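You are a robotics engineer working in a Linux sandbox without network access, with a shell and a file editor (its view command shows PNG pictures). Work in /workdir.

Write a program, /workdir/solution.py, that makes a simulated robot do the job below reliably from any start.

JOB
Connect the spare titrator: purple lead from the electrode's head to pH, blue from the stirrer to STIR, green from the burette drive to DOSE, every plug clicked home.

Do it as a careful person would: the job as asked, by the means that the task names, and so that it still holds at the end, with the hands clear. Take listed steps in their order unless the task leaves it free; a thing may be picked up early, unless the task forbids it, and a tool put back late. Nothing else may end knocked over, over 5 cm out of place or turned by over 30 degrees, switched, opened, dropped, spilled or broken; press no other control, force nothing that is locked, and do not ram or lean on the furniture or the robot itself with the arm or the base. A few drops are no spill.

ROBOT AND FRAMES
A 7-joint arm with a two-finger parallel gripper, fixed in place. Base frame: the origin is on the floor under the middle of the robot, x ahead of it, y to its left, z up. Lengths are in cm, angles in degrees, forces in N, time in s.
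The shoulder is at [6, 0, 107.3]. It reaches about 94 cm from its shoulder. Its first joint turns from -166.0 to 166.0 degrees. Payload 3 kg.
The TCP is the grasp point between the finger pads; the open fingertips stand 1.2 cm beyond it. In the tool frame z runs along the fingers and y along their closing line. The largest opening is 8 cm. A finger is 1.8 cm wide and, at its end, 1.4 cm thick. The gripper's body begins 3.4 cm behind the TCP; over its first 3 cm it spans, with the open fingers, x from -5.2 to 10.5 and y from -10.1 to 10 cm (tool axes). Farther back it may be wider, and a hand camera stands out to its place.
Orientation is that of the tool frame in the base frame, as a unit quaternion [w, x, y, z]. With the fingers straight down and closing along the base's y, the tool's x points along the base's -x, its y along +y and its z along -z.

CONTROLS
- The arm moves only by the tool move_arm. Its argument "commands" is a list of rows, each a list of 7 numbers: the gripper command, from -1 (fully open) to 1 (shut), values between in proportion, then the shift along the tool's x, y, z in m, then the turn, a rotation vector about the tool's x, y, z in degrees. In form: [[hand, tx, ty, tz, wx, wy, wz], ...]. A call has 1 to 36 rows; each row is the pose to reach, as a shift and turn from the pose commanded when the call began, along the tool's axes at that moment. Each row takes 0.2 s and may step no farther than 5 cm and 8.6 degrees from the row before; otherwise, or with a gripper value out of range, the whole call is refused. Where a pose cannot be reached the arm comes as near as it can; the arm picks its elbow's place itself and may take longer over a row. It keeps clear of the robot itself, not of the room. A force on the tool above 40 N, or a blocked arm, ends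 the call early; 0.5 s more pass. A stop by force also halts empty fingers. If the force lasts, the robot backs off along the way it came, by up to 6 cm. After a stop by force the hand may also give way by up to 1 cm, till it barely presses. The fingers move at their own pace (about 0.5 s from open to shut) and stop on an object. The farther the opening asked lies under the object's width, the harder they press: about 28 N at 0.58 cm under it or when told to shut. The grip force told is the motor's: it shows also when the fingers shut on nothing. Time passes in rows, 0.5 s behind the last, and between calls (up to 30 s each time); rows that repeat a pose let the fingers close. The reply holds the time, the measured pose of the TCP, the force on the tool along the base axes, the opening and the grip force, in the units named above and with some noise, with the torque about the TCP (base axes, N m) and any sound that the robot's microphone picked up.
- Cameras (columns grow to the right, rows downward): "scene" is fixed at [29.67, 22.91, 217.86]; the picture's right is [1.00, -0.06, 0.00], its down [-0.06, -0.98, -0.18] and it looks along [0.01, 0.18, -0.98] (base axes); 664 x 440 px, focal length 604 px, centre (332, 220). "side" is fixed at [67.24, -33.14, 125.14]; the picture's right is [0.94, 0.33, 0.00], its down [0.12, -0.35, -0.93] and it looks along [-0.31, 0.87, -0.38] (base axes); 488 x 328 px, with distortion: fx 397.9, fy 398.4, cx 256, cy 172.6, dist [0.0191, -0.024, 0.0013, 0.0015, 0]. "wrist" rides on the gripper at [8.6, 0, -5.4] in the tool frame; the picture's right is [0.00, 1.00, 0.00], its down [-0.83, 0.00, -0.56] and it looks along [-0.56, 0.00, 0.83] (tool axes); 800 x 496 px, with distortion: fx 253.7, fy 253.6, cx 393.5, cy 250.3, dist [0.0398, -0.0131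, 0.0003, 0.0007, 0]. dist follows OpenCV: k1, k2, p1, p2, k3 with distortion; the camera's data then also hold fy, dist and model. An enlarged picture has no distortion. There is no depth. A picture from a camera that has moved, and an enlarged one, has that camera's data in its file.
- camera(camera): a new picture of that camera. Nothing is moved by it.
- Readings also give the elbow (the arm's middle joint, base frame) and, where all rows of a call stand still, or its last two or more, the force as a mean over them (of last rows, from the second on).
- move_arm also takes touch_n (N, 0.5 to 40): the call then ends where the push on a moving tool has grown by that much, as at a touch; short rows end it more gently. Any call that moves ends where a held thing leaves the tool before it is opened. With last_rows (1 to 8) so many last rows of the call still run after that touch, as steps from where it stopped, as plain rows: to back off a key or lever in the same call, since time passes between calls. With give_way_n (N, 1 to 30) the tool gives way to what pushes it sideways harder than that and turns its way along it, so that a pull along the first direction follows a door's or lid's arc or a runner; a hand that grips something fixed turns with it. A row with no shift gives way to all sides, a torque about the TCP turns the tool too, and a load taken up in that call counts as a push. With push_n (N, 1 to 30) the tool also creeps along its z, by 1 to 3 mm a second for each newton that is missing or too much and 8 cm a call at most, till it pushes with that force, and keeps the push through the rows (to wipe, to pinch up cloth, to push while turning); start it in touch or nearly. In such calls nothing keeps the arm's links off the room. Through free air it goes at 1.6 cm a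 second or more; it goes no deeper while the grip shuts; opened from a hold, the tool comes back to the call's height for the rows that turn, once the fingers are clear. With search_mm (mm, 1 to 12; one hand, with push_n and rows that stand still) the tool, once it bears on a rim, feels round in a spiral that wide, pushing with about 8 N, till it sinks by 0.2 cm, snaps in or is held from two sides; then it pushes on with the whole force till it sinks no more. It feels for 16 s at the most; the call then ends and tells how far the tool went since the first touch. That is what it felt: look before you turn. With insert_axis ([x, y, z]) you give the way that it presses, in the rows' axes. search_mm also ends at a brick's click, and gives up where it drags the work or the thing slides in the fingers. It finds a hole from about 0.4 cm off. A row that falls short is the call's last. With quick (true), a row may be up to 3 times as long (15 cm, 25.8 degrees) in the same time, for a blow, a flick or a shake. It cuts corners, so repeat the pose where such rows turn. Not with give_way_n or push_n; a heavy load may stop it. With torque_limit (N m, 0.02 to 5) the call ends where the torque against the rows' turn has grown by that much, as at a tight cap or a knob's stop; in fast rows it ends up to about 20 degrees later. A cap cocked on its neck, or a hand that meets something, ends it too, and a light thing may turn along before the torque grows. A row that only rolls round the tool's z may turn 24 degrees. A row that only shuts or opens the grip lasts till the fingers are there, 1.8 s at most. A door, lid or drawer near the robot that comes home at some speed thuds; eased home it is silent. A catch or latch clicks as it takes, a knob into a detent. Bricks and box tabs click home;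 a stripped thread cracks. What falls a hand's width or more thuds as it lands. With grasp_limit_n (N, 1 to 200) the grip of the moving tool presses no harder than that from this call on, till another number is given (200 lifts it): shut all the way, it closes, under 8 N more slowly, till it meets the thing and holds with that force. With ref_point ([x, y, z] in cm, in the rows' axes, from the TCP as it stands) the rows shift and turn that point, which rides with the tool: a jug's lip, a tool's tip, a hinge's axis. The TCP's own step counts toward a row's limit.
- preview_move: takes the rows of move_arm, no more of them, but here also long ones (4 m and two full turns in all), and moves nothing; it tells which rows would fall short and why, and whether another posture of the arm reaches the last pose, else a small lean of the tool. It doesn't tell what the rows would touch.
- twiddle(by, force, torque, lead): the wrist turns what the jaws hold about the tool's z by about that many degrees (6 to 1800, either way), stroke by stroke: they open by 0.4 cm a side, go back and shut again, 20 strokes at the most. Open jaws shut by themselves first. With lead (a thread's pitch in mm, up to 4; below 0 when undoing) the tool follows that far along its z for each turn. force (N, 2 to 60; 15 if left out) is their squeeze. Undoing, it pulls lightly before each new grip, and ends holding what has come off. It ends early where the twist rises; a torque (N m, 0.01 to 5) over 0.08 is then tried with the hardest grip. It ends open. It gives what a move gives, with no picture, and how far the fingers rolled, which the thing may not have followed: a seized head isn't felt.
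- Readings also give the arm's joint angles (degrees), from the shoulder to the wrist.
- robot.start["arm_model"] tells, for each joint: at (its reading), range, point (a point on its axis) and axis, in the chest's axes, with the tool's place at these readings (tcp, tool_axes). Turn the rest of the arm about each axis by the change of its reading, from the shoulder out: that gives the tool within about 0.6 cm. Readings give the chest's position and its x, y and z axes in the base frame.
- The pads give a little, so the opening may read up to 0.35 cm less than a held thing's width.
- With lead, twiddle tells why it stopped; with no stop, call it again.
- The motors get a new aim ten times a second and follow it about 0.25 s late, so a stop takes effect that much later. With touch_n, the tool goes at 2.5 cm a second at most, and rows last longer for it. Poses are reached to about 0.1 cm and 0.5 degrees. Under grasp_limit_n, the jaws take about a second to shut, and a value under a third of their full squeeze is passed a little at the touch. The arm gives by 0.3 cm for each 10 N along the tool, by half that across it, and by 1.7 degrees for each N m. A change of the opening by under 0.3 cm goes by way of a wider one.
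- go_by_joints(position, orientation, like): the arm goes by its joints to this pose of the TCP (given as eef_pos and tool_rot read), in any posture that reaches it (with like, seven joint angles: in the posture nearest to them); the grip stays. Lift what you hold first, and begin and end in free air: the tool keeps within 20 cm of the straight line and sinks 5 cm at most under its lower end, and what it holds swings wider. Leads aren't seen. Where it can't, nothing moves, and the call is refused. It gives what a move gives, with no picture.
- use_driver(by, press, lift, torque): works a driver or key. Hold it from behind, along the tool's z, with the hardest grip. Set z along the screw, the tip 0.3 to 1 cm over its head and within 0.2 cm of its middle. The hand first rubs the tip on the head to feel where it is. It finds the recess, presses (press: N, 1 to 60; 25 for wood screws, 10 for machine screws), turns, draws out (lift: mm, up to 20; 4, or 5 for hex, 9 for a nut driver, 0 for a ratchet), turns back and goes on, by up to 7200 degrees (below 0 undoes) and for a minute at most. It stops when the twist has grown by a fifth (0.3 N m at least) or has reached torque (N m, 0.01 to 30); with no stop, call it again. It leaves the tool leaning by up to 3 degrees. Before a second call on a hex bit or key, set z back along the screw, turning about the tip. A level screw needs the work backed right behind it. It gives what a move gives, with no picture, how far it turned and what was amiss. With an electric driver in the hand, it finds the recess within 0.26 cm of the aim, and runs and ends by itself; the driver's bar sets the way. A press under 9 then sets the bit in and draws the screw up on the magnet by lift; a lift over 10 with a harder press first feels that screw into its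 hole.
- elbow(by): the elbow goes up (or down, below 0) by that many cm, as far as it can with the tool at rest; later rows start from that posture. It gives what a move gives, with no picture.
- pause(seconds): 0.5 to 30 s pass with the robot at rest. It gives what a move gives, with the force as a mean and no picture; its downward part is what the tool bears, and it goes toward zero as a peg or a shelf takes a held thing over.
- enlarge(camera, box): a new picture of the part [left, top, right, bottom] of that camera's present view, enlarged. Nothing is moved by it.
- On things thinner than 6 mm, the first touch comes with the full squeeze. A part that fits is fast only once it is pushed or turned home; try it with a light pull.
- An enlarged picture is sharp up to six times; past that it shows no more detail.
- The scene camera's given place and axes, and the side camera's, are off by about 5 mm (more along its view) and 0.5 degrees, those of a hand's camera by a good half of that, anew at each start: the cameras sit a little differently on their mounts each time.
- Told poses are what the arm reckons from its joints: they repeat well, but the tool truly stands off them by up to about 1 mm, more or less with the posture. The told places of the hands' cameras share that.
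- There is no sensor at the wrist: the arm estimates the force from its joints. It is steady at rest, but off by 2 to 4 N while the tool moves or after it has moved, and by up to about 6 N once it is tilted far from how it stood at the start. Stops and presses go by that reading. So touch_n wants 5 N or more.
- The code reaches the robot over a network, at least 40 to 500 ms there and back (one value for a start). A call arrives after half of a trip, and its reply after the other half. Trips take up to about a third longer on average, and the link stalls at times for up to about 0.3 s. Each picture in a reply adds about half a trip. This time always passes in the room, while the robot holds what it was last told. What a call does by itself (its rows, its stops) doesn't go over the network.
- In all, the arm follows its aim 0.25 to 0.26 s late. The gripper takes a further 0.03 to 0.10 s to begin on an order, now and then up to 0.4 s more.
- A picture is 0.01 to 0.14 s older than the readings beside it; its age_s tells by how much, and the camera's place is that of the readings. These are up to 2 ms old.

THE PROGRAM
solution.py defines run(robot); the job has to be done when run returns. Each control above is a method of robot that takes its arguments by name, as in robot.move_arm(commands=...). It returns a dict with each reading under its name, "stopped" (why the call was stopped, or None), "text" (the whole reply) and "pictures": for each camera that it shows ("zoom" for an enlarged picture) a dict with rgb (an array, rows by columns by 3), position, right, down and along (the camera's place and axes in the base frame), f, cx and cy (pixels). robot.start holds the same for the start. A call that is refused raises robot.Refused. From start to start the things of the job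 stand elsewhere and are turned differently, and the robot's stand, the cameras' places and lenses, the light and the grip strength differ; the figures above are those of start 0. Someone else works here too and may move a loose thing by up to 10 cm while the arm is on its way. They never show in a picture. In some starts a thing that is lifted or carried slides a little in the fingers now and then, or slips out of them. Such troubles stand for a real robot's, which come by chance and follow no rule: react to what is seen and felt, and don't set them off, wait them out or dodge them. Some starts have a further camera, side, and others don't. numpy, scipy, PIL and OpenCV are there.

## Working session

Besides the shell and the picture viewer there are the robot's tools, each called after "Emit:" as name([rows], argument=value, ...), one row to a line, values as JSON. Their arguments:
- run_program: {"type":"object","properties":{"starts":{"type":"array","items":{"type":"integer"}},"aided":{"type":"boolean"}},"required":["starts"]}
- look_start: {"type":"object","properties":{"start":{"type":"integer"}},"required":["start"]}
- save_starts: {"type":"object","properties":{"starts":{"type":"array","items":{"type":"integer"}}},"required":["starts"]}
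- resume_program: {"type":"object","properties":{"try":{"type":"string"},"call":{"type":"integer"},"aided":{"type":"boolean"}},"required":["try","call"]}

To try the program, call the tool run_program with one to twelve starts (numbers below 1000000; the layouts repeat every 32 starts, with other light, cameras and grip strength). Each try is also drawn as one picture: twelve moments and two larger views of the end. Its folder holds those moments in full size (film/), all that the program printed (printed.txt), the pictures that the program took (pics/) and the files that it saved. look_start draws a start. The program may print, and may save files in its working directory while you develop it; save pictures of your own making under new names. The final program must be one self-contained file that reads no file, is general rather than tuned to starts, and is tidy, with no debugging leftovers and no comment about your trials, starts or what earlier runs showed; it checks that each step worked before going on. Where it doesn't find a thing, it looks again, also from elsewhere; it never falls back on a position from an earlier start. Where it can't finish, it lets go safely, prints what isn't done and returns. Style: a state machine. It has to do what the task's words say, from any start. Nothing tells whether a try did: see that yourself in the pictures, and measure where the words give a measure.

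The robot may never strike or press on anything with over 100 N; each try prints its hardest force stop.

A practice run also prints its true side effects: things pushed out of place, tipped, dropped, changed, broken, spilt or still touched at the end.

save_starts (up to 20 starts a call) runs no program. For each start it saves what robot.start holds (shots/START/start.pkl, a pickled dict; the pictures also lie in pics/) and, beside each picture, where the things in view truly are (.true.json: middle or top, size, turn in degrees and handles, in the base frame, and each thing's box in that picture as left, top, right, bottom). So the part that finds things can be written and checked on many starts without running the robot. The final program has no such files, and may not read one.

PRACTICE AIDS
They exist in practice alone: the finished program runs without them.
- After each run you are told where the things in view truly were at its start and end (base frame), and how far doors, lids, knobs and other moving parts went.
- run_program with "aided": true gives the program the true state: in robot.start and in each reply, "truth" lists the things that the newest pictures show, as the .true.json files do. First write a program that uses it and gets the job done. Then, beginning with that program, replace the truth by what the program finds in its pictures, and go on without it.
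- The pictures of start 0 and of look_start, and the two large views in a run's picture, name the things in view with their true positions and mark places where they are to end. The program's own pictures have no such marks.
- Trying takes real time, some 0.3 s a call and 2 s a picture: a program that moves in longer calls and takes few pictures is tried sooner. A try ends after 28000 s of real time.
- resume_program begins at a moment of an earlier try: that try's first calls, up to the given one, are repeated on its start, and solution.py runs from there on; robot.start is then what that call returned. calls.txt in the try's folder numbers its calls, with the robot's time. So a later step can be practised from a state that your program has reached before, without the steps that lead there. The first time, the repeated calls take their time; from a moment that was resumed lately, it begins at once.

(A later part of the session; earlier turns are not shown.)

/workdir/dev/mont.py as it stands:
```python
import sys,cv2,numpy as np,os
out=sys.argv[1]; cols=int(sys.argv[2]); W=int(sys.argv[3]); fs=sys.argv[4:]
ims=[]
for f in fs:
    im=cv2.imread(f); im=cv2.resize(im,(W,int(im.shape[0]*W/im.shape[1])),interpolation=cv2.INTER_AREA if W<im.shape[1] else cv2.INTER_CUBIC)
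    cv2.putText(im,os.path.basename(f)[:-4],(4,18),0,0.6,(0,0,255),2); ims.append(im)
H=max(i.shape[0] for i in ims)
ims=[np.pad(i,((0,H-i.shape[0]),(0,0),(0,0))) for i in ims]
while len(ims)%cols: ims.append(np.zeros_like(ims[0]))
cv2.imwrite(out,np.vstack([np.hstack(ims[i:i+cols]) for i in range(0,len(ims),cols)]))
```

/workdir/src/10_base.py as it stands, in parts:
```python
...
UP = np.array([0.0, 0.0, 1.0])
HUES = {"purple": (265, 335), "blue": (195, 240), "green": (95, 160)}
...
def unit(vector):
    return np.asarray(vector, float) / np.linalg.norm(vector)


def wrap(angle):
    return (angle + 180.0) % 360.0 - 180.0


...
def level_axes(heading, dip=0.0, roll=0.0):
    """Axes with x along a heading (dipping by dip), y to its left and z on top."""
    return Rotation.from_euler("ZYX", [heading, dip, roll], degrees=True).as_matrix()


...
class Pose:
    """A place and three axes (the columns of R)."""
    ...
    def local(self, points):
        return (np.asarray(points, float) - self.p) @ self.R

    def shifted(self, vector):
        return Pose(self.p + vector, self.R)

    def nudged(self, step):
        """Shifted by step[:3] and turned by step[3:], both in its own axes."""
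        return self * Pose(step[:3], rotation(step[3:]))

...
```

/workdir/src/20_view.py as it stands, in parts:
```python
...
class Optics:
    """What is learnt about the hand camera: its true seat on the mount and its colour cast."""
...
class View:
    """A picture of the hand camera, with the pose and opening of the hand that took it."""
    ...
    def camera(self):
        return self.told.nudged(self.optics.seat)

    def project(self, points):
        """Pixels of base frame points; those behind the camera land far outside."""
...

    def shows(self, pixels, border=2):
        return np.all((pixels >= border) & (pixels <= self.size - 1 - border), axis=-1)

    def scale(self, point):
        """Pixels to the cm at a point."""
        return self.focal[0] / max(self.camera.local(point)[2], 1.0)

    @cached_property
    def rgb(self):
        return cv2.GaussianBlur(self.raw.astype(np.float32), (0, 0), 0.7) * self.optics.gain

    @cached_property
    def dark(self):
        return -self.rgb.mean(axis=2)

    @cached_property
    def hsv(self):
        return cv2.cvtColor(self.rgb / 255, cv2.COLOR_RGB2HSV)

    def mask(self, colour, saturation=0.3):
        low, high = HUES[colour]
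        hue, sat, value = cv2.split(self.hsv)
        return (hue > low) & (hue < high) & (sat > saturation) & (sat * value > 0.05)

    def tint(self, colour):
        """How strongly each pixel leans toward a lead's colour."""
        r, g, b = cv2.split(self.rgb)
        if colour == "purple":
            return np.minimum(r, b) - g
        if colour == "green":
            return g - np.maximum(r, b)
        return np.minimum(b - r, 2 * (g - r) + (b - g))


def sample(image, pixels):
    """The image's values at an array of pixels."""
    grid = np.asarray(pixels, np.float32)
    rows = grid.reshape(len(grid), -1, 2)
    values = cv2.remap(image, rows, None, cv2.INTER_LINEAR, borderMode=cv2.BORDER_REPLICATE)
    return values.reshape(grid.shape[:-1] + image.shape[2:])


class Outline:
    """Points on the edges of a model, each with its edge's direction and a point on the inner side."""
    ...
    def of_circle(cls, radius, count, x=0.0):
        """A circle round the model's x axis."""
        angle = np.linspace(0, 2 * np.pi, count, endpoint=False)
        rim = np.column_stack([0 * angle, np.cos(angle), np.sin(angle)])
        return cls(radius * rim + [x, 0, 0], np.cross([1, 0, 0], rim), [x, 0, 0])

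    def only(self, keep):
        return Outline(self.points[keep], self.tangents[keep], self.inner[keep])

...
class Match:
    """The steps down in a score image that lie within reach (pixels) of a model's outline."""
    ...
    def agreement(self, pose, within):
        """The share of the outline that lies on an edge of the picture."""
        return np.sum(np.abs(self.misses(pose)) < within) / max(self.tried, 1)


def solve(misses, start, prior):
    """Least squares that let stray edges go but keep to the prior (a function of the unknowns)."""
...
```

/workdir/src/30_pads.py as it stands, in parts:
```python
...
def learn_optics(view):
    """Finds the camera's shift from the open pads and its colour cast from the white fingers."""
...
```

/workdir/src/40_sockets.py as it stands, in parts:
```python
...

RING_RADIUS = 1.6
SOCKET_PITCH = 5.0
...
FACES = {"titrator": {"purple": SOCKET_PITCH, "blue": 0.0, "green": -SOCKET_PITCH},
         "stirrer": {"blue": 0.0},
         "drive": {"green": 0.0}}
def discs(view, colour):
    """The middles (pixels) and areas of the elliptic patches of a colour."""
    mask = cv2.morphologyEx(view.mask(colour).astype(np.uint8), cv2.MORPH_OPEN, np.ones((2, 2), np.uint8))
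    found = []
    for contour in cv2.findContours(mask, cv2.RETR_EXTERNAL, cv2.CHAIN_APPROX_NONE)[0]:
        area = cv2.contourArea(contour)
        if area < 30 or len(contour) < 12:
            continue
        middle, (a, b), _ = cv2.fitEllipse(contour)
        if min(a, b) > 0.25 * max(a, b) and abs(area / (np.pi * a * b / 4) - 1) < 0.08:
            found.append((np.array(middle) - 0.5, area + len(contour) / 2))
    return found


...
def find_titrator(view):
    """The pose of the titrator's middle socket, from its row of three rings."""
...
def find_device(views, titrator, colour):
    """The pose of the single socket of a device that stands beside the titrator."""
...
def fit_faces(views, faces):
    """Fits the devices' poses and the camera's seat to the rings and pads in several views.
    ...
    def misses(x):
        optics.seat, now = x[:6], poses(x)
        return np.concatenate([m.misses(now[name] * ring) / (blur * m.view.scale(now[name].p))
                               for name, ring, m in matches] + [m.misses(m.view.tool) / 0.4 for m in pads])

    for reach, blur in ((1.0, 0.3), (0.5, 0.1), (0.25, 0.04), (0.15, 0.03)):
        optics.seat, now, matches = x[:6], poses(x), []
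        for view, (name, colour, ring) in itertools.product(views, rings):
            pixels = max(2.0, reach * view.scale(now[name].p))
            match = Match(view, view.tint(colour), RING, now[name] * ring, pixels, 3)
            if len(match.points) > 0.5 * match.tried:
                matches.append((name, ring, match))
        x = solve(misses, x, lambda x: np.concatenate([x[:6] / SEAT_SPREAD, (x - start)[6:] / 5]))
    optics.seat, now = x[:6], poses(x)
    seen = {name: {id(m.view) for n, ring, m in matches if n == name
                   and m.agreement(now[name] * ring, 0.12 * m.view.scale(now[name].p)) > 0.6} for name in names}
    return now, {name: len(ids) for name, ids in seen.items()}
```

```bash
cd /workdir; cat > dev/dl.py <<'E'
import glob,pickle,sys
exec(''.join(open(f).read() for f in sorted(glob.glob('/workdir/src/[1-7]*.py'))))
def mkview(e,o):
    v=View.__new__(View); v.tag,v.raw,p,R,v.focal,v.centre,v.dist,tp,tR,v.opening=e[:10]
    v.told=Pose(p,R); v.tool=Pose(tp,tR); v.optics=o; v.size=np.array(v.raw.shape[1::-1]); return v
def load(f):
    L=pickle.load(open(f,'rb')); o=Optics(); V=[mkview(e,o) for e in L[0]]; return V,o,L[1:]
def dots(im,px,c=(0,0,255),k=1,r=1):
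    for u in np.atleast_2d(px):
        if abs(u).max()<5000: cv2.circle(im,tuple(np.round(((u+.5)*k-.5)*8).astype(int).tolist()),r*8,c,-1,cv2.LINE_AA,3)
def bgr(v,k=1): return cv2.resize(np.ascontiguousarray(v.raw[:,:,::-1]),None,fx=k,fy=k,interpolation=cv2.INTER_CUBIC)
def sheet(ims,cols,f='view/a.png'):
    H=max(i.shape[0] for i in ims);W=max(i.shape[1] for i in ims)
    ims=[np.pad(i,((0,H-i.shape[0]),(0,W-i.shape[1]),(0,0))) for i in ims]
    while len(ims)%cols: ims.append(np.zeros_like(ims[0]))
    cv2.imwrite(f,np.vstack([np.hstack(ims[i:i+cols]) for i in range(0,len(ims),cols)]))
E
cat > dev/t_ring.py <<'E'
exec(open('dev/dl.py').read())
for f in sorted(glob.glob('runs/011*/log.pkl')):
  for RING_RADIUS in (1.4,1.45,1.5,1.55):
    V,o,T=load(f); learn_optics(V[0]); t=find_titrator(V[0])
    RING=Outline.of_circle(RING_RADIUS,48)
    faces={'titrator':t,'stirrer':find_device(V[1:4],t,'blue'),'drive':find_device(V[1:4],t,'green')}
    faces,seen=fit_faces(V[1:],faces); print(RING_RADIUS,seen,o.seat.round(2),[(p.p.round(2),round(p.heading,1)) for p in faces.values()])
    print('   ',[np.round([np.median(Match(v,v.tint(c),RING,faces[n]*Pose([0,y,0]),3,3).misses(faces[n]*Pose([0,y,0])))/v.scale(faces[n].p) for n in faces for c,y in FACES[n].items()],3) for v in V[1:4]])
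E
python3 dev/t_ring.py 2>&1 | grep -v -i warn
```

```text
1.4 {'titrator': 4, 'stirrer': 4, 'drive': 4} [ 0.46 -0.23  0.17  0.14  0.01 -0.02] [(array([45.48, 53.98, 79.04]), 45.1), (array([29.56, 69.88, 79.04]), 45.9), (array([61.43, 38.09, 79.02]), 44.3)]
    [array([-0.02 ,  0.007, -0.007, -0.   ,  0.015]), array([-0.012,  0.007, -0.012, -0.003, -0.002]), array([-0.04 ,  0.002, -0.028,  0.002, -0.014])]
1.45 {'titrator': 4, 'stirrer': 4, 'drive': 4} [ 0.44 -0.26  0.15  0.07  0.06 -0.  ] [(array([45.5 , 54.01, 79.01]), 45.0), (array([29.53, 69.96, 79.04]), 44.0), (array([61.49, 38.09, 78.99]), 46.3)]
    [array([0.012, 0.039, 0.026, 0.024, 0.006]), array([0.01 , 0.039, 0.018, 0.   , 0.016]), array([0.005, 0.048, 0.016, 0.012, 0.009])]
1.5 {'titrator': 4, 'stirrer': 3, 'drive': 3} [ 0.42 -0.27  0.16  0.02  0.23  0.03] [(array([45.52, 54.11, 78.92]), 45.1), (array([29.47, 70.04, 79.11]), 42.3), (array([61.58, 38.15, 78.89]), 48.1)]
    [array([ 0.052,  0.078,  0.069,  0.008, -0.002]), array([ 0.039,  0.046,  0.047, -0.006,  0.045]), array([0.045, 0.089, 0.047, 0.011, 0.022])]
1.55 {'titrator': 1, 'stirrer': 2, 'drive': 3} [ 0.43 -0.32  0.18 -0.24  0.19  0.11] [(array([45.6 , 54.23, 78.87]), 44.8), (array([29.53, 70.33, 78.95]), 41.7), (array([61.67, 38.16, 78.83]), 48.9)]
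    [array([0.09 , 0.101, 0.119, 0.021, 0.006]), array([ 0.048,  0.075,  0.109, -0.007,  0.102]), array([0.058, 0.059, 0.062, 0.02 , 0.021])]
1.4 {'titrator': 4, 'stirrer': 4, 'drive': 4} [ 0.13 -0.19 -0.3   0.31 -0.24  0.17] [(array([60.15,  0.98, 79.11]), -0.1), (array([60.2 , 23.44, 79.1 ]), -0.2), (array([ 60.14, -21.49,  79.06]), -0.4)]
    [array([-0.023,  0.021, -0.001,  0.032,  0.018]), array([-0.037,  0.033, -0.001, -0.002,  0.001]), array([-0.029,  0.028, -0.009,  0.01 , -0.017])]
1.45 {'titrator': 4, 'stirrer': 2, 'drive': 4} [ 0.13 -0.24 -0.27  0.03 -0.23  0.17] [(array([60.28,  0.98, 79.11]), -0.0), (array([60.28, 23.38, 79.13]), -1.7), (array([ 60.31, -21.59,  79.07]), 1.5)]
    [array([0.009, 0.062, 0.042, 0.035, 0.001]), array([0.008, 0.064, 0.037, 0.005, 0.013]), array([0.014, 0.062, 0.031, 0.046, 0.013])]
1.5 {'titrator': 3, 'stirrer': 1, 'drive': 4} [ 0.09 -0.24 -0.27  0.02 -0.08  0.13] [(array([60.36,  1.02, 79.01]), 0.3), (array([60.22, 23.39, 79.1 ]), -3.3), (array([ 60.43, -21.62,  78.97]), 2.9)]
    [array([0.042, 0.088, 0.098, 0.022, 0.001]), array([0.025, 0.086, 0.078, 0.006, 0.012]), array([0.062, 0.089, 0.044, 0.051, 0.015])]
1.55 {'titrator': 0, 'stirrer': 0, 'drive': 2} [ 0.09 -0.27 -0.26 -0.14 -0.08  0.09] [(array([60.5 ,  1.  , 78.92]), 0.8), (array([60.26, 23.41, 79.04]), -3.1), (array([ 60.58, -21.73,  78.92]), 4.1)]
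    [array([0.084, 0.119, 0.136, 0.037, 0.005]), array([0.028, 0.088, 0.1  , 0.001, 0.019]), array([0.02 , 0.055, 0.042, 0.042, 0.015])]
```

```bash
cd /workdir; sed -i 's/^RING_RADIUS = 1.6/RING_RADIUS = 1.4/' src/40_sockets.py; cat > dev/layouts.py <<'E'
exec(open('dev/dl.py').read())
import json
B0=Pose([45.48,53.98,74],level_axes(45))
ref={'white flask':([62.0,7.2,74.9],-37),'green case':([67.4,13.6,74.8],-51),'square titrant bottle':([11.2,79.8,78.4],-45),'tin':([73.4,19.7,74.8],-30),'head thumb nut':([4.5,74.5,74.8],-45)}
out={}
for s in range(32):
    T={}
    for f in glob.glob(f'shots/{s}/pics/*.true.json'):
        for t in json.load(open(f))['things']: T[(t['name'],tuple(t['centre']))]=t
    B=None
    for (n,c),t in sorted(T.items(),key=lambda k:k[0][0],reverse=True):
        if n in ref and n!='head thumb nut':
            h=45+t['yaw']-ref[n][1]; h=45*round(h/45); R=level_axes(h); B=Pose(np.array(c)-R@B0.local(ref[n][0]),R); break
    if B is None: print(s,'?'); continue
    out[s]=(B.p,B.heading)
    print(s,B.p[:2].round(0),round(B.heading),' | '.join(f"{k[0][0]} {B.local(k[1])[1]:5.1f} {-B.local(k[1])[0]:4.1f} {wrap(2*(t['yaw']-B.heading))/2:3.0f}" for k,t in sorted(T.items(),key=lambda k:(-ord(k[0][0][1]),-B.local(k[0][1])[1])) if 'plug' in k[0]))
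pickle.dump(out,open('dev/bench.pkl','wb'))
E
python3 dev/layouts.py
```

```text
0 [45. 54.] 45 p  29.2 13.1   1 | p -18.8  4.2  10 | g  18.2 14.7   5 | g -26.4 10.4   5 | b  31.0  7.9   2 | b -14.1  9.5  -2
1 ?
2 ?
3 ?
4 ?
5 ?
6 ?
7 ?
8 [42. 36.] 45 p  24.7  9.0  -4 | p -24.1 11.9  -4 | g  19.9 14.8  -4 | g -24.8 18.1  -4 | b  33.3  0.7  -4 | b -12.0  4.1  -4
9 ?
10 ?
11 [60.  1.] 0 p  20.9  3.0  -3 | p -28.0  6.4  -4 | g  22.8 17.5   3 | g -22.1 15.0   3 | b  32.8 -0.7 -16 | b -10.8 11.8 -16
12 ?
13 ?
14 ?
15 [42. 43.] 45 p  19.2  3.2  -4 | p -29.6  6.4  -4 | g  22.2 17.1  -2 | g -22.7 18.6  -2 | b  30.2 13.1   3 | b -15.1 10.4   3
16 [65.  1.] 0 p  23.3  6.4   9 | p -25.4  6.7  -3 | g  23.2 16.8   0 | g -21.7 16.6   0 | b  33.2  4.5  11 | b -12.0  4.3  -5
17 ?
18 ?
19 ?
20 ?
21 ?
22 [38. 54.] 45 p  21.1  4.4 -14 | p -27.8  8.0  -1 | g  21.6 17.8   3 | g -23.2 15.5   3 | b  32.4 11.7  15 | b -11.3 -0.0   9
23 ?
24 [42. 57.] 45 p  30.6  7.4  -2 | p -18.3  8.7  -2 | g  16.5 17.4   7 | g -28.1 12.2   7 | b  34.2 12.1   0 | b -11.2 12.3  -1
25 [28. 50.] 45 p  31.3  8.1   2 | p -17.6  6.5   2 | g  18.2 13.9  -6 | g -26.5 18.3  -6 | b  33.0  2.0   0 | b -12.4  2.1   0
26 ?
27 [70.  6.] 0 p  31.3  6.9   0 | p -17.7  6.5   0 | g  18.7 14.7  -1 | g -26.2 15.5   1 | b  29.2 19.4   8 | b -15.5 12.6   0
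28 ?
29 [35. 50.] 45 p  26.2 13.8  33 | p -20.7  7.7  10 | g  20.2 18.5   4 | g -24.6 15.2   4 | b  37.0 14.2   6 | b  -7.6 10.4  -8
30 [75. 11.] 0 p  19.5  6.6   5 | p -29.3  2.6   5 | g  20.4 16.7   2 | g -24.5 15.0   2 | b  27.5 13.0   5 | b -17.7  9.3   5
31 ?
```

```bash
cd /workdir; cat > dev/t_dims.py <<'E'
exec(open('dev/dl.py').read())
S=pickle.load(open('runs/007_start3/shots2.pkl','rb')); o=Optics()
def ring(r,x,n=8,ph=22.5): a=np.radians(ph+np.arange(n)*360/n); return np.column_stack([a*0+x,r*np.cos(a),r*np.sin(a)])
ims=[]
for tag,c,h,L,pin,rp in (('g',[56.2,28.1,74.65],-42,2.8,1.1,0),('b',[62.6,40.1,74.7],-32,3.0,1.4,.175),('p',[67.9,28.6,74.7],-35,3.0,1.0,.275)):
    z=[s for s in S if s[0]==tag][0]; v=View(z[1],Pose([0,0,0]),8,o); o.seat=np.zeros(6)
    body=np.vstack([ring(.758,0),ring(.758,-L)]) if tag!='g' else np.array([[x,y,zz] for x in(0,-L) for y in(-.85,.85) for zz in(-.65,.65)])
    P=Pose(c,level_axes(h))*Pose([(L+1-pin)/2,0,0])
    m=cv2.morphologyEx(v.mask({'g':'green','b':'blue','p':'purple'}[tag]).astype(np.uint8),cv2.MORPH_OPEN,cv2.getStructuringElement(cv2.MORPH_ELLIPSE,(35,35)))
    ys,xs=np.nonzero(m); d=np.array([xs.mean(),ys.mean()])-v.project(P([-L/2,0,0])); v.centre+=d
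    im=bgr(v,2)
    dots(im,v.project(P(body)),k=2,r=2); dots(im,v.project(P(np.vstack([ring(.45,-L,20),ring(.3,-L-1,20)]))),(0,255,255),k=2)
    dots(im,v.project(P(ring(rp,pin,12) if rp else [[x,y,zz] for x in(0,pin) for y in(-.6,.6) for zz in(-.225,.225)])),(255,0,0),k=2,r=2)
    u=v.project(P([-L/2,0,0]))*2; ims.append(im[max(0,int(u[1])-220):int(u[1])+220,int(u[0])-320:int(u[0])+320])
sheet(ims,3)
E
python3 dev/t_dims.py
```

```text
(no output)
```

View /workdir/view/a.png

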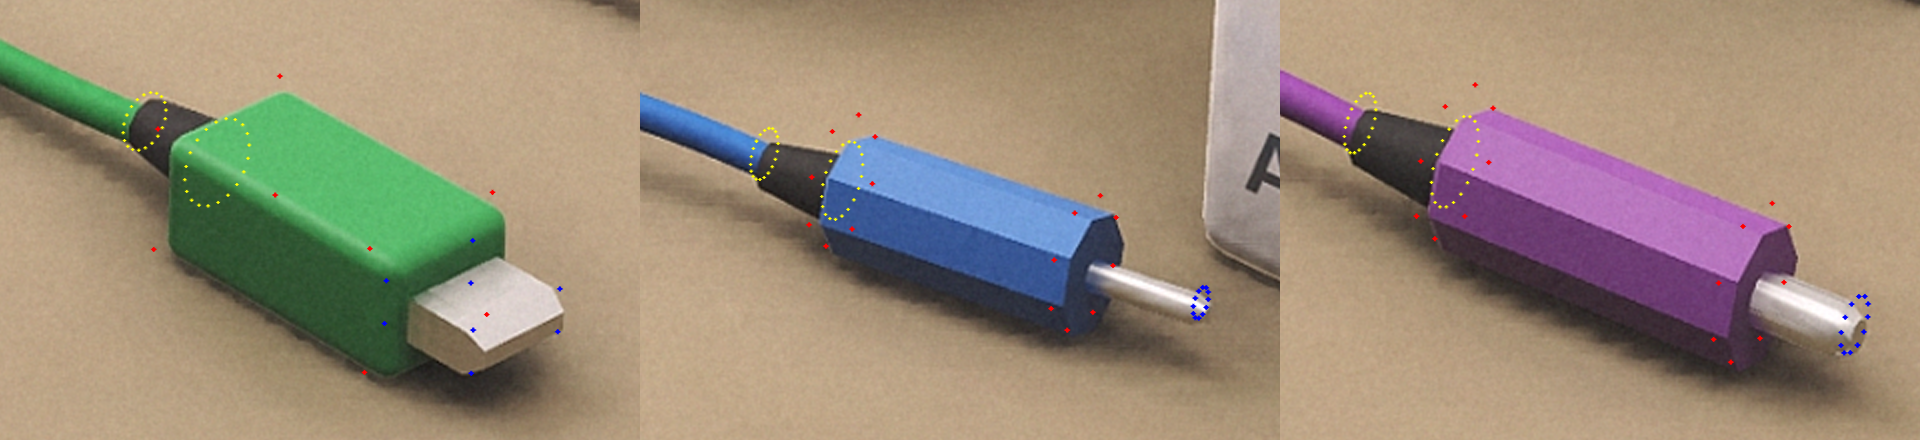

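```bash
cd /workdir; cat src/[1-7]*.py dev/survey1.py | sed "s/^    for n,p in faces.items(): print.*/    print([round(p.heading,1) for p in faces.values()],[round(p.p[2],2) for p in faces.values()])/" > solution.py
```

```text
(no output)
```

Emit:
run_program(starts=[5,7,9,12,22,30], aided=true)

```text
start 5: the program ran to its end; ended at 12 s after 11 calls; force stops 0; side effects: none; picture: runs/012_start5/film.png
truly, at the start (base frame, cm): green lead middle [36.6, 28.1, 74.3]; green plug middle [20.1, 43.3, 74.7], turned 47.0 degrees; green plug middle [52.9, 12.7, 74.6], turned -133.0 degrees; blue lead middle [26.9, 37.2, 74.3]; blue plug middle [13.0, 55.2, 74.7], turned 37.0 degrees; blue plug middle [40.4, 19.0, 74.7], turned -143.0 degrees; purple lead middle [33.4, 46.5, 74.3]; purple plug middle [16.4, 64.1, 74.7], turned 43.0 degrees; purple plug middle [50.1, 28.6, 74.7], turned -137.0 degrees
truly, at the end (base frame, cm): green lead middle [36.6, 28.1, 74.3]; green plug middle [20.1, 43.3, 74.7], turned 47.0 degrees; green plug middle [52.9, 12.7, 74.6], turned -133.0 degrees; blue lead middle [26.9, 37.2, 74.3]; blue plug middle [13.0, 55.2, 74.7], turned 37.0 degrees; blue plug middle [40.4, 19.0, 74.7], turned -143.0 degrees; purple lead middle [33.4, 46.5, 74.3]; purple plug middle [16.4, 64.1, 74.7], turned 43.0 degrees; purple plug middle [50.1, 28.6, 74.7], turned -137.0 degrees; square titrant bottle middle [7.6, 69.2, 78.4], turned -45.0 degrees
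optics True [ 0.08  0.03  0.02 -0.04  0.29  0.54]
[42.08054633 43.64735973 79.38644143] 44.63394867131544
{'titrator': 4, 'stirrer': 4, 'drive': 4} [0.05 0.07 0.03 0.24 0.38 0.2 ]
[45.0, 45.8, 44.5] [np.float64(79.13), np.float64(79.23), np.float64(79.01)]

start 7: the program ran to its end; ended at 12 s after 11 calls; force stops 0; side effects: none; picture: runs/012_start7/film.png
truly, at the start (base frame, cm): green lead middle [43.7, 39.0, 74.3]; green plug middle [27.2, 54.3, 74.6], turned 47.0 degrees; green plug middle [59.8, 23.4, 74.6], turned -133.0 degrees; blue lead middle [42.1, 59.6, 74.3]; blue plug middle [25.0, 74.3, 74.7], turned 52.0 degrees; blue plug middle [59.8, 45.8, 74.7], turned -127.0 degrees; purple lead middle [51.4, 50.1, 74.4]; purple plug middle [29.8, 59.2, 74.7], turned 84.0 degrees; purple plug middle [69.4, 33.9, 74.7], turned -134.0 degrees
truly, at the end (base frame, cm): green lead middle [43.7, 39.0, 74.3]; green plug middle [27.2, 54.3, 74.6], turned 47.0 degrees; green plug middle [59.8, 23.4, 74.6], turned -133.0 degrees; blue lead middle [42.1, 59.6, 74.3]; blue plug middle [25.0, 74.3, 74.7], turned 52.0 degrees; blue plug middle [59.8, 45.8, 74.7], turned -127.0 degrees; purple lead middle [51.4, 50.1, 74.4]; purple plug middle [29.8, 59.2, 74.7], turned 84.0 degrees; purple plug middle [69.4, 33.9, 74.7], turned -134.0 degrees; square titrant bottle middle [18.2, 79.8, 78.4], turned -45.0 degrees
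optics True [ 0.14 -0.02  0.04  0.    0.07  0.1 ]
[52.78319652 54.07128993 79.19221706] 45.31034692487803
{'titrator': 4, 'stirrer': 4, 'drive': 4} [ 0.17  0.04 -0.01  0.42  0.09  0.05]
[45.1, 45.2, 43.8] [np.float64(79.01), np.float64(79.0), np.float64(79.01)]

start 9: the program ran to its end; ended at 13 s after 11 calls; force stops 0; side effects: none; picture: runs/012_start9/film.png
truly, at the start (base frame, cm): green lead middle [43.1, 52.2, 74.3]; green plug middle [26.5, 67.3, 74.6], turned 45.0 degrees; green plug middle [59.9, 37.4, 74.6], turned -133.0 degrees; blue lead middle [46.3, 42.3, 74.3]; blue plug middle [26.8, 54.0, 74.7], turned 54.0 degrees; blue plug middle [65.5, 30.1, 74.7], turned -123.0 degrees; purple lead middle [45.0, 41.8, 74.4]; purple plug middle [30.1, 61.0, 74.7], turned 44.0 degrees; purple plug middle [60.4, 22.9, 74.7], turned -133.0 degrees
truly, at the end (base frame, cm): green lead middle [43.1, 52.2, 74.3]; green plug middle [26.5, 67.3, 74.6], turned 45.0 degrees; green plug middle [59.9, 37.4, 74.6], turned -133.0 degrees; blue lead middle [46.3, 42.3, 74.3]; blue plug middle [26.8, 54.0, 74.7], turned 54.0 degrees; blue plug middle [65.5, 30.1, 74.7], turned -123.0 degrees; purple lead middle [45.0, 41.8, 74.4]; purple plug middle [30.1, 61.0, 74.7], turned 44.0 degrees; purple plug middle [60.4, 22.9, 74.7], turned -133.0 degrees; square titrant bottle middle [14.7, 76.2, 78.4], turned -45.0 degrees
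optics True [-0.21  0.01 -0.85 -0.14 -0.02 -0.19]
[49.21763713 50.6241022  79.10299708] 44.75708558006395
{'titrator': 4, 'stirrer': 4, 'drive': 4} [-0.22  0.1  -0.89  0.11  0.01 -0.21]
[45.1, 45.6, 44.4] [np.float64(79.02), np.float64(79.03), np.float64(79.02)]

start 12: the program ran to its end; ended at 9 s after 11 calls; force stops 0; side effects: none; picture: runs/012_start12/film.png
truly, at the start (base frame, cm): green lead middle [43.5, 34.4, 74.3]; green plug middle [28.1, 50.7, 74.6], turned 43.0 degrees; green plug middle [58.5, 17.7, 74.6], turned -137.0 degrees; blue lead middle [39.6, 54.6, 74.3]; blue plug middle [20.7, 67.0, 74.7], turned 56.0 degrees; blue plug middle [58.4, 41.8, 74.7], turned -124.0 degrees; purple lead middle [45.8, 40.5, 74.3]; purple plug middle [29.9, 59.1, 74.7], turned 40.0 degrees; purple plug middle [61.3, 21.6, 74.7], turned -140.0 degrees
truly, at the end (base frame, cm): green lead middle [43.5, 34.4, 74.3]; green plug middle [28.1, 50.7, 74.6], turned 43.0 degrees; green plug middle [58.5, 17.7, 74.6], turned -137.0 degrees; blue lead middle [39.6, 54.6, 74.3]; blue plug middle [20.7, 67.0, 74.7], turned 56.0 degrees; blue plug middle [58.4, 41.8, 74.7], turned -124.0 degrees; purple lead middle [45.8, 40.5, 74.3]; purple plug middle [29.9, 59.1, 74.7], turned 40.0 degrees; purple plug middle [61.3, 21.6, 74.7], turned -140.0 degrees; square titrant bottle middle [14.7, 76.2, 78.4], turned -45.0 degrees
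optics True [ 0.06  0.04 -0.09 -0.1  -0.02  0.12]
[49.23181203 50.41460722 79.14621284] 45.15516733273515
{'titrator': 4, 'stirrer': 4, 'drive': 4} [ 0.01  0.1  -0.14  0.22  0.3   0.18]
[44.8, 45.7, 44.3] [np.float64(78.95), np.float64(79.01), np.float64(78.91)]

start 22: the program ran to its end; ended at 13 s after 11 calls; force stops 0; side effects: none; picture: runs/012_start22/film.png
truly, at the start (base frame, cm): green lead middle [27.2, 41.8, 74.3]; green plug middle [10.5, 56.7, 74.6], turned 48.0 degrees; green plug middle [43.8, 26.6, 74.6], turned -132.0 degrees; blue lead middle [27.3, 58.0, 74.3]; blue plug middle [7.2, 68.6, 74.7], turned 60.0 degrees; blue plug middle [46.4, 46.0, 74.7], turned -126.0 degrees; purple lead middle [35.9, 46.8, 74.4]; purple plug middle [20.4, 65.8, 74.7], turned 31.0 degrees; purple plug middle [52.4, 28.7, 74.7], turned -136.0 degrees; green case middle [60.3, 13.6, 74.8], turned -51.0 degrees; tin middle [66.3, 19.7, 74.8], turned -30.0 degrees; white flask middle [54.9, 7.2, 74.9], turned -37.0 degrees
truly, at the end (base frame, cm): green lead middle [27.2, 41.8, 74.3]; green plug middle [10.5, 56.7, 74.6], turned 48.0 degrees; green plug middle [43.8, 26.6, 74.6], turned -132.0 degrees; blue lead middle [27.3, 58.0, 74.3]; blue plug middle [7.2, 68.6, 74.7], turned 60.0 degrees; blue plug middle [46.4, 46.0, 74.7], turned -126.0 degrees; purple lead middle [35.9, 46.8, 74.4]; purple plug middle [20.4, 65.8, 74.7], turned 31.0 degrees; purple plug middle [52.4, 28.7, 74.7], turned -136.0 degrees; square titrant bottle middle [4.1, 79.8, 78.4], turned -45.0 degrees
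optics True [ 0.05 -0.23  0.07 -0.06 -0.03 -0.27]
[38.38100989 54.00720537 79.23111233] 45.11223481281478
{'titrator': 4, 'stirrer': 4, 'drive': 4} [ 0.11 -0.21  0.06  0.23 -0.2  -0.11]
[44.9, 45.7, 44.1] [np.float64(79.02), np.float64(79.03), np.float64(79.02)]

start 30: the program crashed; ended at 3 s after 2 calls; force stops 0; side effects: none; picture: runs/012_start30/film.png
truly, at the start (base frame, cm): green lead middle [59.6, 9.0, 74.3]; green plug middle [58.6, 31.4, 74.6], turned 2.0 degrees; green plug middle [60.3, -13.5, 74.6], turned -178.0 degrees; blue lead middle [64.4, 15.9, 74.3]; blue plug middle [62.3, 38.5, 74.7], turned 5.0 degrees; blue plug middle [66.0, -6.7, 74.7], turned -175.0 degrees; purple lead middle [70.9, 6.1, 74.3]; purple plug middle [68.7, 30.5, 74.7], turned 5.0 degrees; purple plug middle [72.7, -18.3, 74.7], turned -175.0 degrees; white flask middle [53.9, -33.8, 74.9], turned -82.0 degrees; green case middle [62.3, -33.0, 74.8], turned -96.0 degrees
truly, at the end (base frame, cm): green lead middle [59.6, 9.0, 74.3]; green plug middle [58.6, 31.4, 74.6], turned 2.0 degrees; green plug middle [60.3, -13.5, 74.6], turned -178.0 degrees; blue lead middle [64.4, 15.9, 74.3]; blue plug middle [62.3, 38.5, 74.7], turned 5.0 degrees; blue plug middle [66.0, -6.7, 74.7], turned -175.0 degrees; purple lead middle [70.9, 6.1, 74.3]; purple plug middle [68.7, 30.5, 74.7], turned 5.0 degrees; purple plug middle [72.7, -18.3, 74.7], turned -175.0 degrees
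optics True [-0.04  0.21 -0.17 -0.03 -0.03 -0.26]
Traceback (most recent call last):
  File "solution.py", line 449, in run
    t=find_titrator(v0); print(t.p,t.heading)
                               ^^^
AttributeError: 'NoneType' object has no attribute 'p'
```

```bash
cd /workdir; python3 dev/mont.py view/a.png 3 660 runs/012_start{5,9,22}/pics/00[3-9]_wrist.png; ls runs/012_start5/pics | grep png
```

```text
000_scene.png
000_side.png
000_wrist.png
002_wrist.png
005_wrist.png
007_wrist.png
010_wrist.png
011_zoom.png
012_zoom.png
013_zoom.png
```

View /workdir/view/a.png

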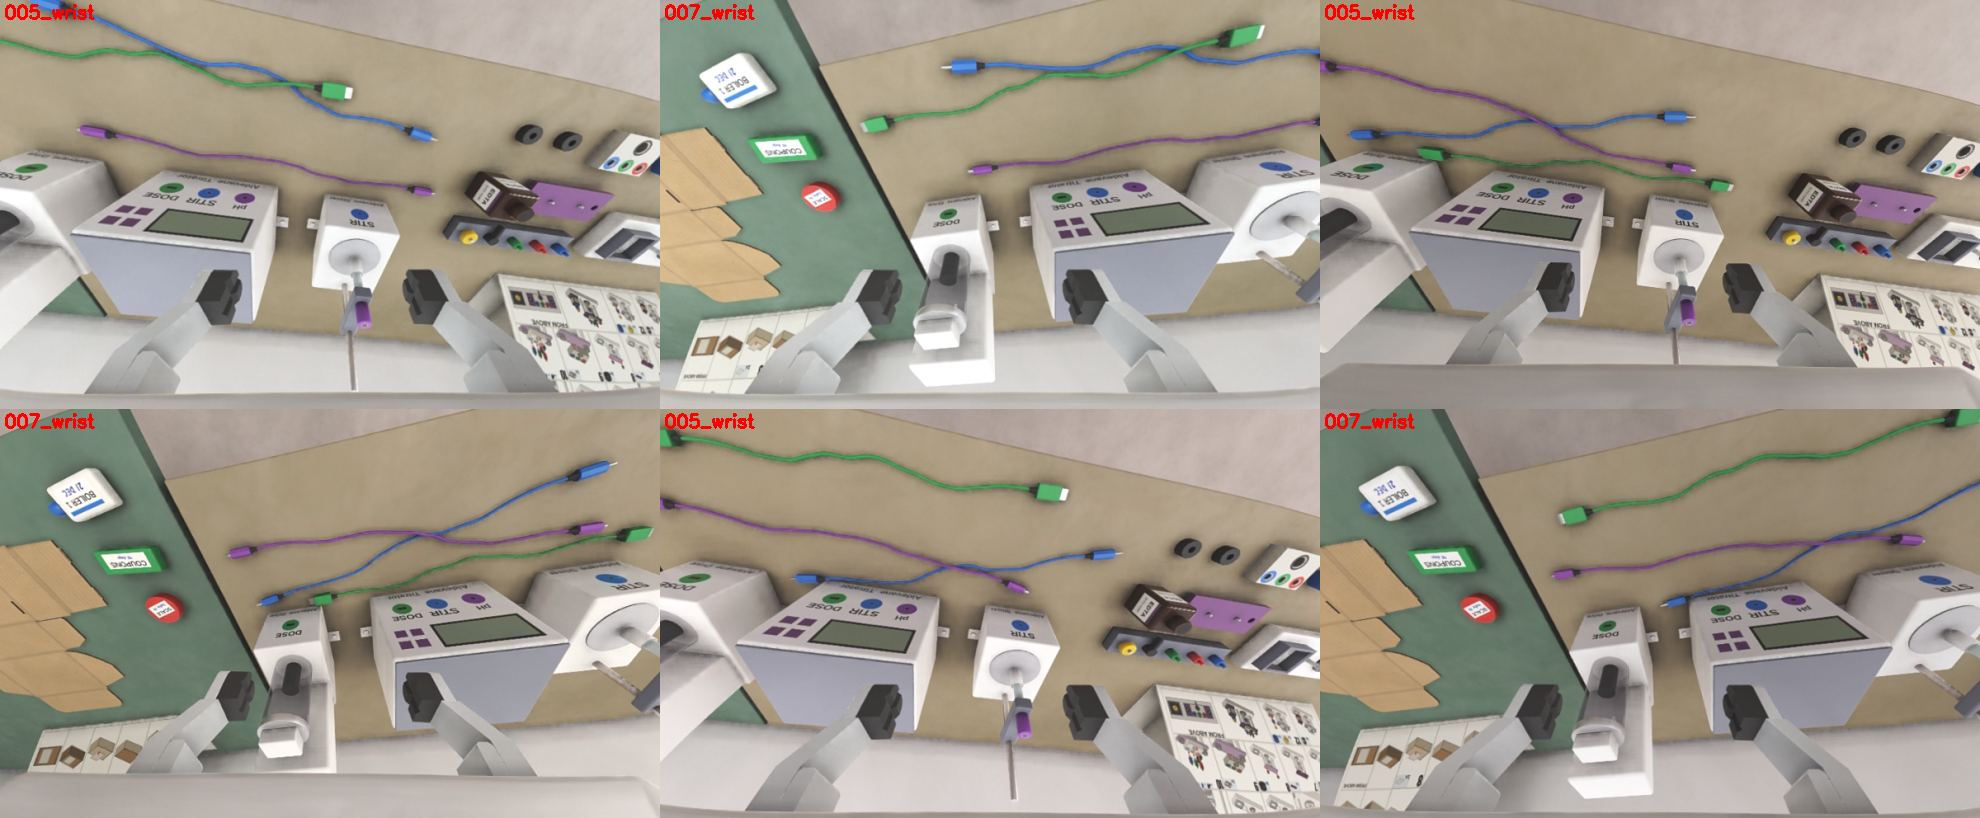

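```bash
cd /workdir; sed -i 's/^RING_RADIUS = 1.4/RING_RADIUS = 1.415/' src/40_sockets.py; cat > src/50_plugs.py <<'E'
# ---------------------------------------------------------------- plugs
# A plug's pose has its origin in the middle of the body's front face and x pointing along the pin.

BODY_LENGTH, SLEEVE_LENGTH, CABLE_RADIUS = 3.0, 1.0, 0.21


def polygon(radius, corners, phase=0.0):
    angle = np.radians(phase) + np.arange(corners) * 2 * np.pi / corners
    return radius * np.column_stack([np.cos(angle), np.sin(angle)])


def section_at(x, section):
    return np.column_stack([np.full(len(section), x), section])


class Shape:
    """The build of one kind of plug; its body's edges are rounded by bevel."""

    def __init__(self, width, height, pin, section, bevel):
        self.width, self.height, self.pin, self.section, self.bevel = width, height, pin, section, bevel
        inset = section * (1 - 2 * bevel / np.array([width, height]))
        self.corners = np.vstack([section_at(x, s) for depth, s in
                                  ((0, inset), (0.3 * bevel, 0.3 * inset + 0.7 * section), (bevel, section))
                                  for x in (-depth, depth - BODY_LENGTH)])


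def rounded_box(width, height, radius):
    arc = polygon(radius, 16, 11.25)
    return arc + np.sign(arc) * [width / 2 - radius, height / 2 - radius]


OCTAGON = polygon(0.7 / np.cos(np.pi / 8), 8, 22.5)
SHAPES = {"purple": Shape(1.4, 1.4, 1.0, OCTAGON, 0.0),
          "blue": Shape(1.4, 1.4, 1.4, OCTAGON, 0.0),
          "green": Shape(1.7, 1.3, 0.9, rounded_box(1.7, 1.3, 0.15), 0.15)}
BODY_MIDDLE = np.array([-BODY_LENGTH / 2, 0, 0])
SLEEVE = np.vstack([section_at(-BODY_LENGTH, polygon(0.47, 10)),
                    section_at(-BODY_LENGTH - SLEEVE_LENGTH, polygon(0.3, 10))])


def hull(pixels):
    """The indices of the pixels' convex hull, in order."""
    return cv2.convexHull(pixels.astype(np.float32), returnPoints=False).ravel()


def depth_inside(pixels, shape):
    """How deep each pixel lies in the convex hull of a shape's pixels (below 0 outside)."""
    contour = shape[hull(shape)].astype(np.float32)
    return np.array([cv2.pointPolygonTest(contour, (float(u), float(v)), True) for u, v in pixels])


def silhouette(view, pose, corners, count):
    """The outline of a convex body as a view sees it."""
    pixels = view.project(pose(corners))
    order = hull(pixels)
    order = np.append(order, order[0])
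    length = np.concatenate([[0], np.cumsum(np.linalg.norm(np.diff(pixels[order], axis=0), axis=1) + 1e-9)])
    at = (np.arange(count) + 0.5) / count * length[-1]
    i = np.searchsorted(length, at) - 1
    start, tangents = corners[order[i]], corners[order[i + 1]] - corners[order[i]]
    share = (at - length[i]) / (length[i + 1] - length[i])
    return Outline(start + share[:, None] * tangents, tangents, corners.mean(axis=0))


def match_body(view, colour, pose, reach):
    """Matches a plug's silhouette, leaving out what its own sleeve hides. The reach is in cm."""
    outline = silhouette(view, pose, SHAPES[colour].corners, 56)
    if pose.local(view.camera.p)[0] < -BODY_LENGTH:
        hidden = depth_inside(view.project(pose(outline.points)), view.project(pose(SLEEVE))) > -1
        outline = outline.only(~hidden)
    return Match(view, view.tint(colour), outline, pose, max(1.5, reach * view.scale(pose.p)), 4)


def fit_lying_plug(views, colour, pose, reaches):
    """Fits a plug that lies about level; returns its pose and the share of its outline that was seen."""
    middle = pose * Pose(BODY_MIDDLE)
    spread = np.array([2.0, 2.0, 0.2, 3.0, 2.5, 40.0])
    placed = lambda x: middle.nudged(x) * Pose(-BODY_MIDDLE)
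    x = np.zeros(6)
    for reach in reaches:
        matches = [match_body(view, colour, placed(x), reach) for view in views]
        blurs = [max(0.5, 0.25 * reach * view.scale(pose.p)) for view in views]
        x = solve(lambda x: np.concatenate([m.misses(placed(x)) / b for m, b in zip(matches, blurs)]),
                  x, lambda x: x / spread)
    pose = placed(x)
    return pose, max(m.agreement(pose, max(1.0, 0.06 * m.view.scale(pose.p))) for m in matches)


def tail_evidence(view, colour, pose):
    """How much what lies behind a plug's body looks like a dark sleeve and a cable (0 to 2)."""
    behind = lambda steps, sides: pose([[-BODY_LENGTH - s, y, 0.15] for s in steps for y in sides])
    brightness = lambda points: -sample(view.dark, view.project(points))
    around = np.percentile(brightness(pose([[x, y, -0.7] for x in (-4, -2, 0) for y in (-1.8, 1.8)])), 60)
    sleeve = view.project(behind((0.4, 0.6, 0.8), (-0.1, 0.1)))
    dark = (-sample(view.dark, sleeve) < 0.62 * around) & (sample(view.tint(colour), sleeve) < 0.12 * around)
    cable = view.project(behind((1.4, 1.8, 2.2), np.arange(-0.6, 0.61, 0.15)))
    coloured = sample(view.mask(colour).astype(np.float32), cable).reshape(3, -1).max(axis=1)
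    return dark.mean() + coloured.mean()


class Chart:
    """A top view of the strip of bench before the devices; rows run toward them, columns to the left."""
    CELL, NEAR, FAR, SIDE = 0.15, -30.0, 10.0, 52.0

    def __init__(self, bench):
        self.bench = bench
        self.x, self.y = np.arange(self.NEAR, self.FAR, self.CELL), np.arange(-self.SIDE, self.SIDE, self.CELL)

    def pixels(self, view, height):
        x, y = np.meshgrid(self.x, self.y, indexing="ij")
        return view.project(self.bench(np.stack([x, y, np.full_like(x, height)], axis=-1)))

    def place(self, cells):
        """Bench x and y of (column, row) cells."""
        return np.asarray(cells)[..., ::-1] * self.CELL + [self.NEAR, -self.SIDE]

    def disc(self, radius):
        size = 2 * int(round(radius / self.CELL)) + 1
        return cv2.getStructuringElement(cv2.MORPH_ELLIPSE, (size, size))


def thick_patches(chart, view, colour):
    """Poses, up to their sense, for the patches of a colour that are as thick as a plug."""
    pixels = chart.pixels(view, SHAPES[colour].height / 2)
    mask = (sample(view.mask(colour).astype(np.float32), pixels) > 0.5) & view.shows(pixels)
    mask = cv2.morphologyEx(mask.astype(np.uint8), cv2.MORPH_OPEN, chart.disc(0.45))
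    count, labels, stats, _ = cv2.connectedComponentsWithStats(mask)
    poses = []
    for label in range(1, count):
        if 1.3 < stats[label, cv2.CC_STAT_AREA] * chart.CELL ** 2 < 13:
            points = chart.place(np.argwhere(labels == label)[:, ::-1])
            axis = np.linalg.eigh(np.cov(points.T))[1][:, 1]
            middle = Pose([*points.mean(axis=0), SHAPES[colour].height / 2],
                          level_axes(np.degrees(np.arctan2(axis[1], axis[0]))))
            poses.append(chart.bench * middle * Pose(-BODY_MIDDLE))
    return poses


def turned_round(pose):
    return pose * Pose([-BODY_LENGTH, 0, 0], level_axes(180))


def find_plugs(chart, views, colour):
    """The poses of the plugs of a colour that lie on the bench, the surest first."""
    found, tried = [], []
    for view in views:
        for guess in thick_patches(chart, view, colour):
            if any(np.linalg.norm(guess(BODY_MIDDLE) - middle) < 1.2 for middle in tried):
                continue
            seeing = [v for v in views if v.shows(v.project(guess([[1, 0, 0], [-4, 0, 0]])), 5).all()
                      and unit(v.camera.p - guess.p)[2] > 0.55] or [view]
            pose, seen = fit_lying_plug(seeing, colour, guess, (0.6, 0.4, 0.25, 0.15))
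            senses = [(max(tail_evidence(v, colour, p) for v in seeing), p) for p in (pose, turned_round(pose))]
            evidence, pose = max(senses, key=lambda sense: sense[0])
            if seen > 0.6 and evidence > 1.1:
                found.append((seen + evidence, pose))
                tried.append(pose(BODY_MIDDLE))
    return [pose for _, pose in sorted(found, key=lambda plug: -plug[0])]


E
python3 - <<'E'
s=open('/workdir/src/20_view.py').read()
s=s.replace('''    def mask(self, colour, saturation=0.3):
        low, high = HUES[colour]
        hue, sat, value = cv2.split(self.hsv)
        return (hue > low) & (hue < high) & (sat > saturation) & (sat * value > 0.05)

    def tint(self, colour):
        """How strongly each pixel leans toward a lead's colour."""
        r, g, b = cv2.split(self.rgb)
        if colour == "purple":
            return np.minimum(r, b) - g
        if colour == "green":
            return g - np.maximum(r, b)
        return np.minimum(b - r, 2 * (g - r) + (b - g))
''','''    @cached_property
    def masks(self):
        """For each lead, 1 where a pixel has its colour."""
        hue, saturation, value = cv2.split(self.hsv)
        vivid = (saturation > 0.3) & (saturation * value > 0.05)
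        return {colour: (vivid & (hue > low) & (hue < high)).astype(np.float32) for colour, (low, high) in HUES.items()}

    @cached_property
    def tints(self):
        """For each lead, how strongly a pixel leans toward its colour."""
        r, g, b = cv2.split(self.rgb)
        return {"purple": np.minimum(r, b) - g, "green": g - np.maximum(r, b), "blue": np.minimum(b - r, b + g - 2 * r)}
''')
open('/workdir/src/20_view.py','w').write(s)
import re,glob
for f in glob.glob('/workdir/src/*.py'):
    s=open(f).read()
    s=s.replace('.mask(colour).astype(np.float32)','.masks[colour]').replace('.mask(colour)','.masks[colour]').replace('.tint(colour)','.tints[colour]')
    open(f,'w').write(s)
E
cat > dev/t_plugs.py <<'E'
exec(open('dev/dl.py').read())
import json,time
for f in sorted(glob.glob('runs/01[12]*/log.pkl')):
    V,o,T=load(f); learn_optics(V[0]); t=find_titrator(V[0]); s=f.split('start')[1].split('/')[0]
    faces={'titrator':t,'stirrer':find_device(V[1:4],t,'blue'),'drive':find_device(V[1:4],t,'green')}
    faces,seen=fit_faces(V[1:],faces); bench=faces['titrator'].shifted(-5*UP); ch=Chart(bench)
    TT={(t['name'],tuple(t['centre'])):t for g in glob.glob(f'shots/{s}/pics/*.true.json') for t in json.load(open(g))['things']}
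    t0=time.time(); print(s,[round(p.heading,1) for p in faces.values()])
    for c in HUES:
        r=[]
        for p in find_plugs(ch,V[1:3],c):
            m=p([(SHAPES[c].pin-4)/2,0,0]); tr=min([t for k,t in TT.items() if k[0]==c+' plug'],key=lambda t:np.linalg.norm(m-t['centre']))
            r.append(f"{bench.local(m)[:2].round(0)} e {((m-tr['centre'])@p.R).round(2)} {wrap(2*(p.heading-tr['yaw']-90))/2:.1f} h{wrap(p.heading-bench.heading):.0f} dip {np.degrees(-p.R[2,0]):.1f}")
        print('  ',c,' | '.join(r))
print(time.time()-t0)
E
python3 dev/t_plugs.py
```

```text
0 [45.1, 45.3, 45.0]
   purple [-13.  29.] e [ 0.14 -0.06 -0.15] -0.0 h91 dip 0.5 | [ -4. -19.] e [ 0.27  0.11 -0.12] 0.8 h-79 dip 2.1
   blue [ -9. -14.] e [-0.01  0.1  -0.01] 0.9 h-91 dip 0.4 | [-8. 31.] e [ 0.06 -0.11 -0.16] -2.9 h89 dip 0.4
   green [-15.  18.] e [-0.08 -0.07  0.17] -0.1 h95 dip 2.4 | [-10. -27.] e [ 0.17  0.12 -0.1 ] 0.9 h-84 dip 1.2
11 [-0.1, -0.5, 0.3]
   purple [-3. 21.] e [0.07 0.   0.08] -1.3 h86 dip 2.0 | [ -6. -28.] e [ 0.12 -0.02 -0.18] 0.7 h-93 dip 1.5
   blue [-12. -11.] e [-0.   -0.07  0.01] 0.8 h-105 dip 1.3
   green [-17.  23.] e [-0.04  0.09  0.16] 0.5 h94 dip 0.0 | [-15. -22.] e [-0.04 -0.05  0.01] -0.6 h-87 dip -0.4
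12 [44.8, 45.2, 44.8]
   purple [-7. 20.] e [ 0.15  0.05 -0.05] -0.3 h85 dip 1.3 | [-12. -29.] e [ 0.21 -0.08 -0.26] 0.8 h-94 dip 1.8
   blue [-8. 32.] e [ 0.29 -0.12 -0.32] -0.5 h101 dip 1.2 | [  1. -13.] e [ 0.03  0.06 -0.24] 0.0 h-79 dip 0.1
   green [-15.  15.] e [0.04 0.03 0.08] 0.0 h88 dip 0.1 | [-16. -30.] e [ 0.06 -0.07  0.01] -0.9 h-93 dip 0.1
22 [44.9, 45.0, 44.7]
   purple [-4. 21.] e [ 0.01  0.   -0.02] -0.1 h76 dip 1.0 | [ -8. -28.] e [ 0.23  0.06 -0.26] 2.0 h-89 dip 1.6
   blue [  0. -11.] e [ 0.02 -0.01 -0.08] 0.8 h-80 dip 2.1 | [-12.  33.] e [ 0.11 -0.16 -0.23] -1.2 h104 dip 1.3
   green [-18.  22.] e [-0.02  0.03  0.11] 0.3 h93 dip 0.3 | [-16. -23.] e [ 0.07 -0.06 -0.05] -0.5 h-87 dip 0.5
5 [44.9, 45.2, 45.1]
   purple [-3. 33.] e [ 0.39 -0.13 -0.12] -0.4 h88 dip 2.3 | [ -5. -16.] e [-0.05  0.07  0.05] 1.3 h-91 dip 2.0
   blue [-18. -16.] e [-0.06 -0.04  0.09] 0.2 h-98 dip 1.2 | [-12.  29.] e [ 0.14  0.01 -0.01] -0.2 h82 dip 0.2
   green [-15.  15.] e [ 0.02 -0.01  0.28] -0.3 h92 dip 3.8 | [-14. -29.] e [-0.07  0.08  0.09] -0.6 h-89 dip 0.5
7 [45.0, 44.6, 44.5]
   purple [-12.  20.] e [ 0.01 -0.01  0.16] -1.8 h127 dip 2.5 | [ -2. -26.] e [ 0.41  0.1  -0.19] -0.3 h-89 dip 0.6
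   blue [ -1. -11.] e [ 0.05 -0.    0.04] 0.3 h-82 dip 0.8
   green [-16. -27.] e [ 0.05  0.03 -0.05] -1.1 h-89 dip 0.9 | [-18.  18.] e [-0.06 -0.09  0.2 ] -0.2 h92 dip 3.0
9 [45.1, 45.0, 45.2]
   purple [-6. 21.] e [0.02 0.06 0.05] -1.0 h88 dip 1.2 | [-11. -28.] e [ 0.23  0.04 -0.18] 0.9 h-87 dip 1.2
   blue [-13.  18.] e [-0.03 -0.01 -0.02] -0.8 h98 dip 0.8 | [ -3. -27.] e [ 0.63  0.03 -0.43] 0.3 h-78 dip 1.5
   green [ -1. -17.] e [0.07 0.09 0.04] 0.6 h-87 dip 1.5 | [-4. 28.] e [-0.05  0.03  0.22] -2.1 h88 dip 1.8
1.1386826038360596
```

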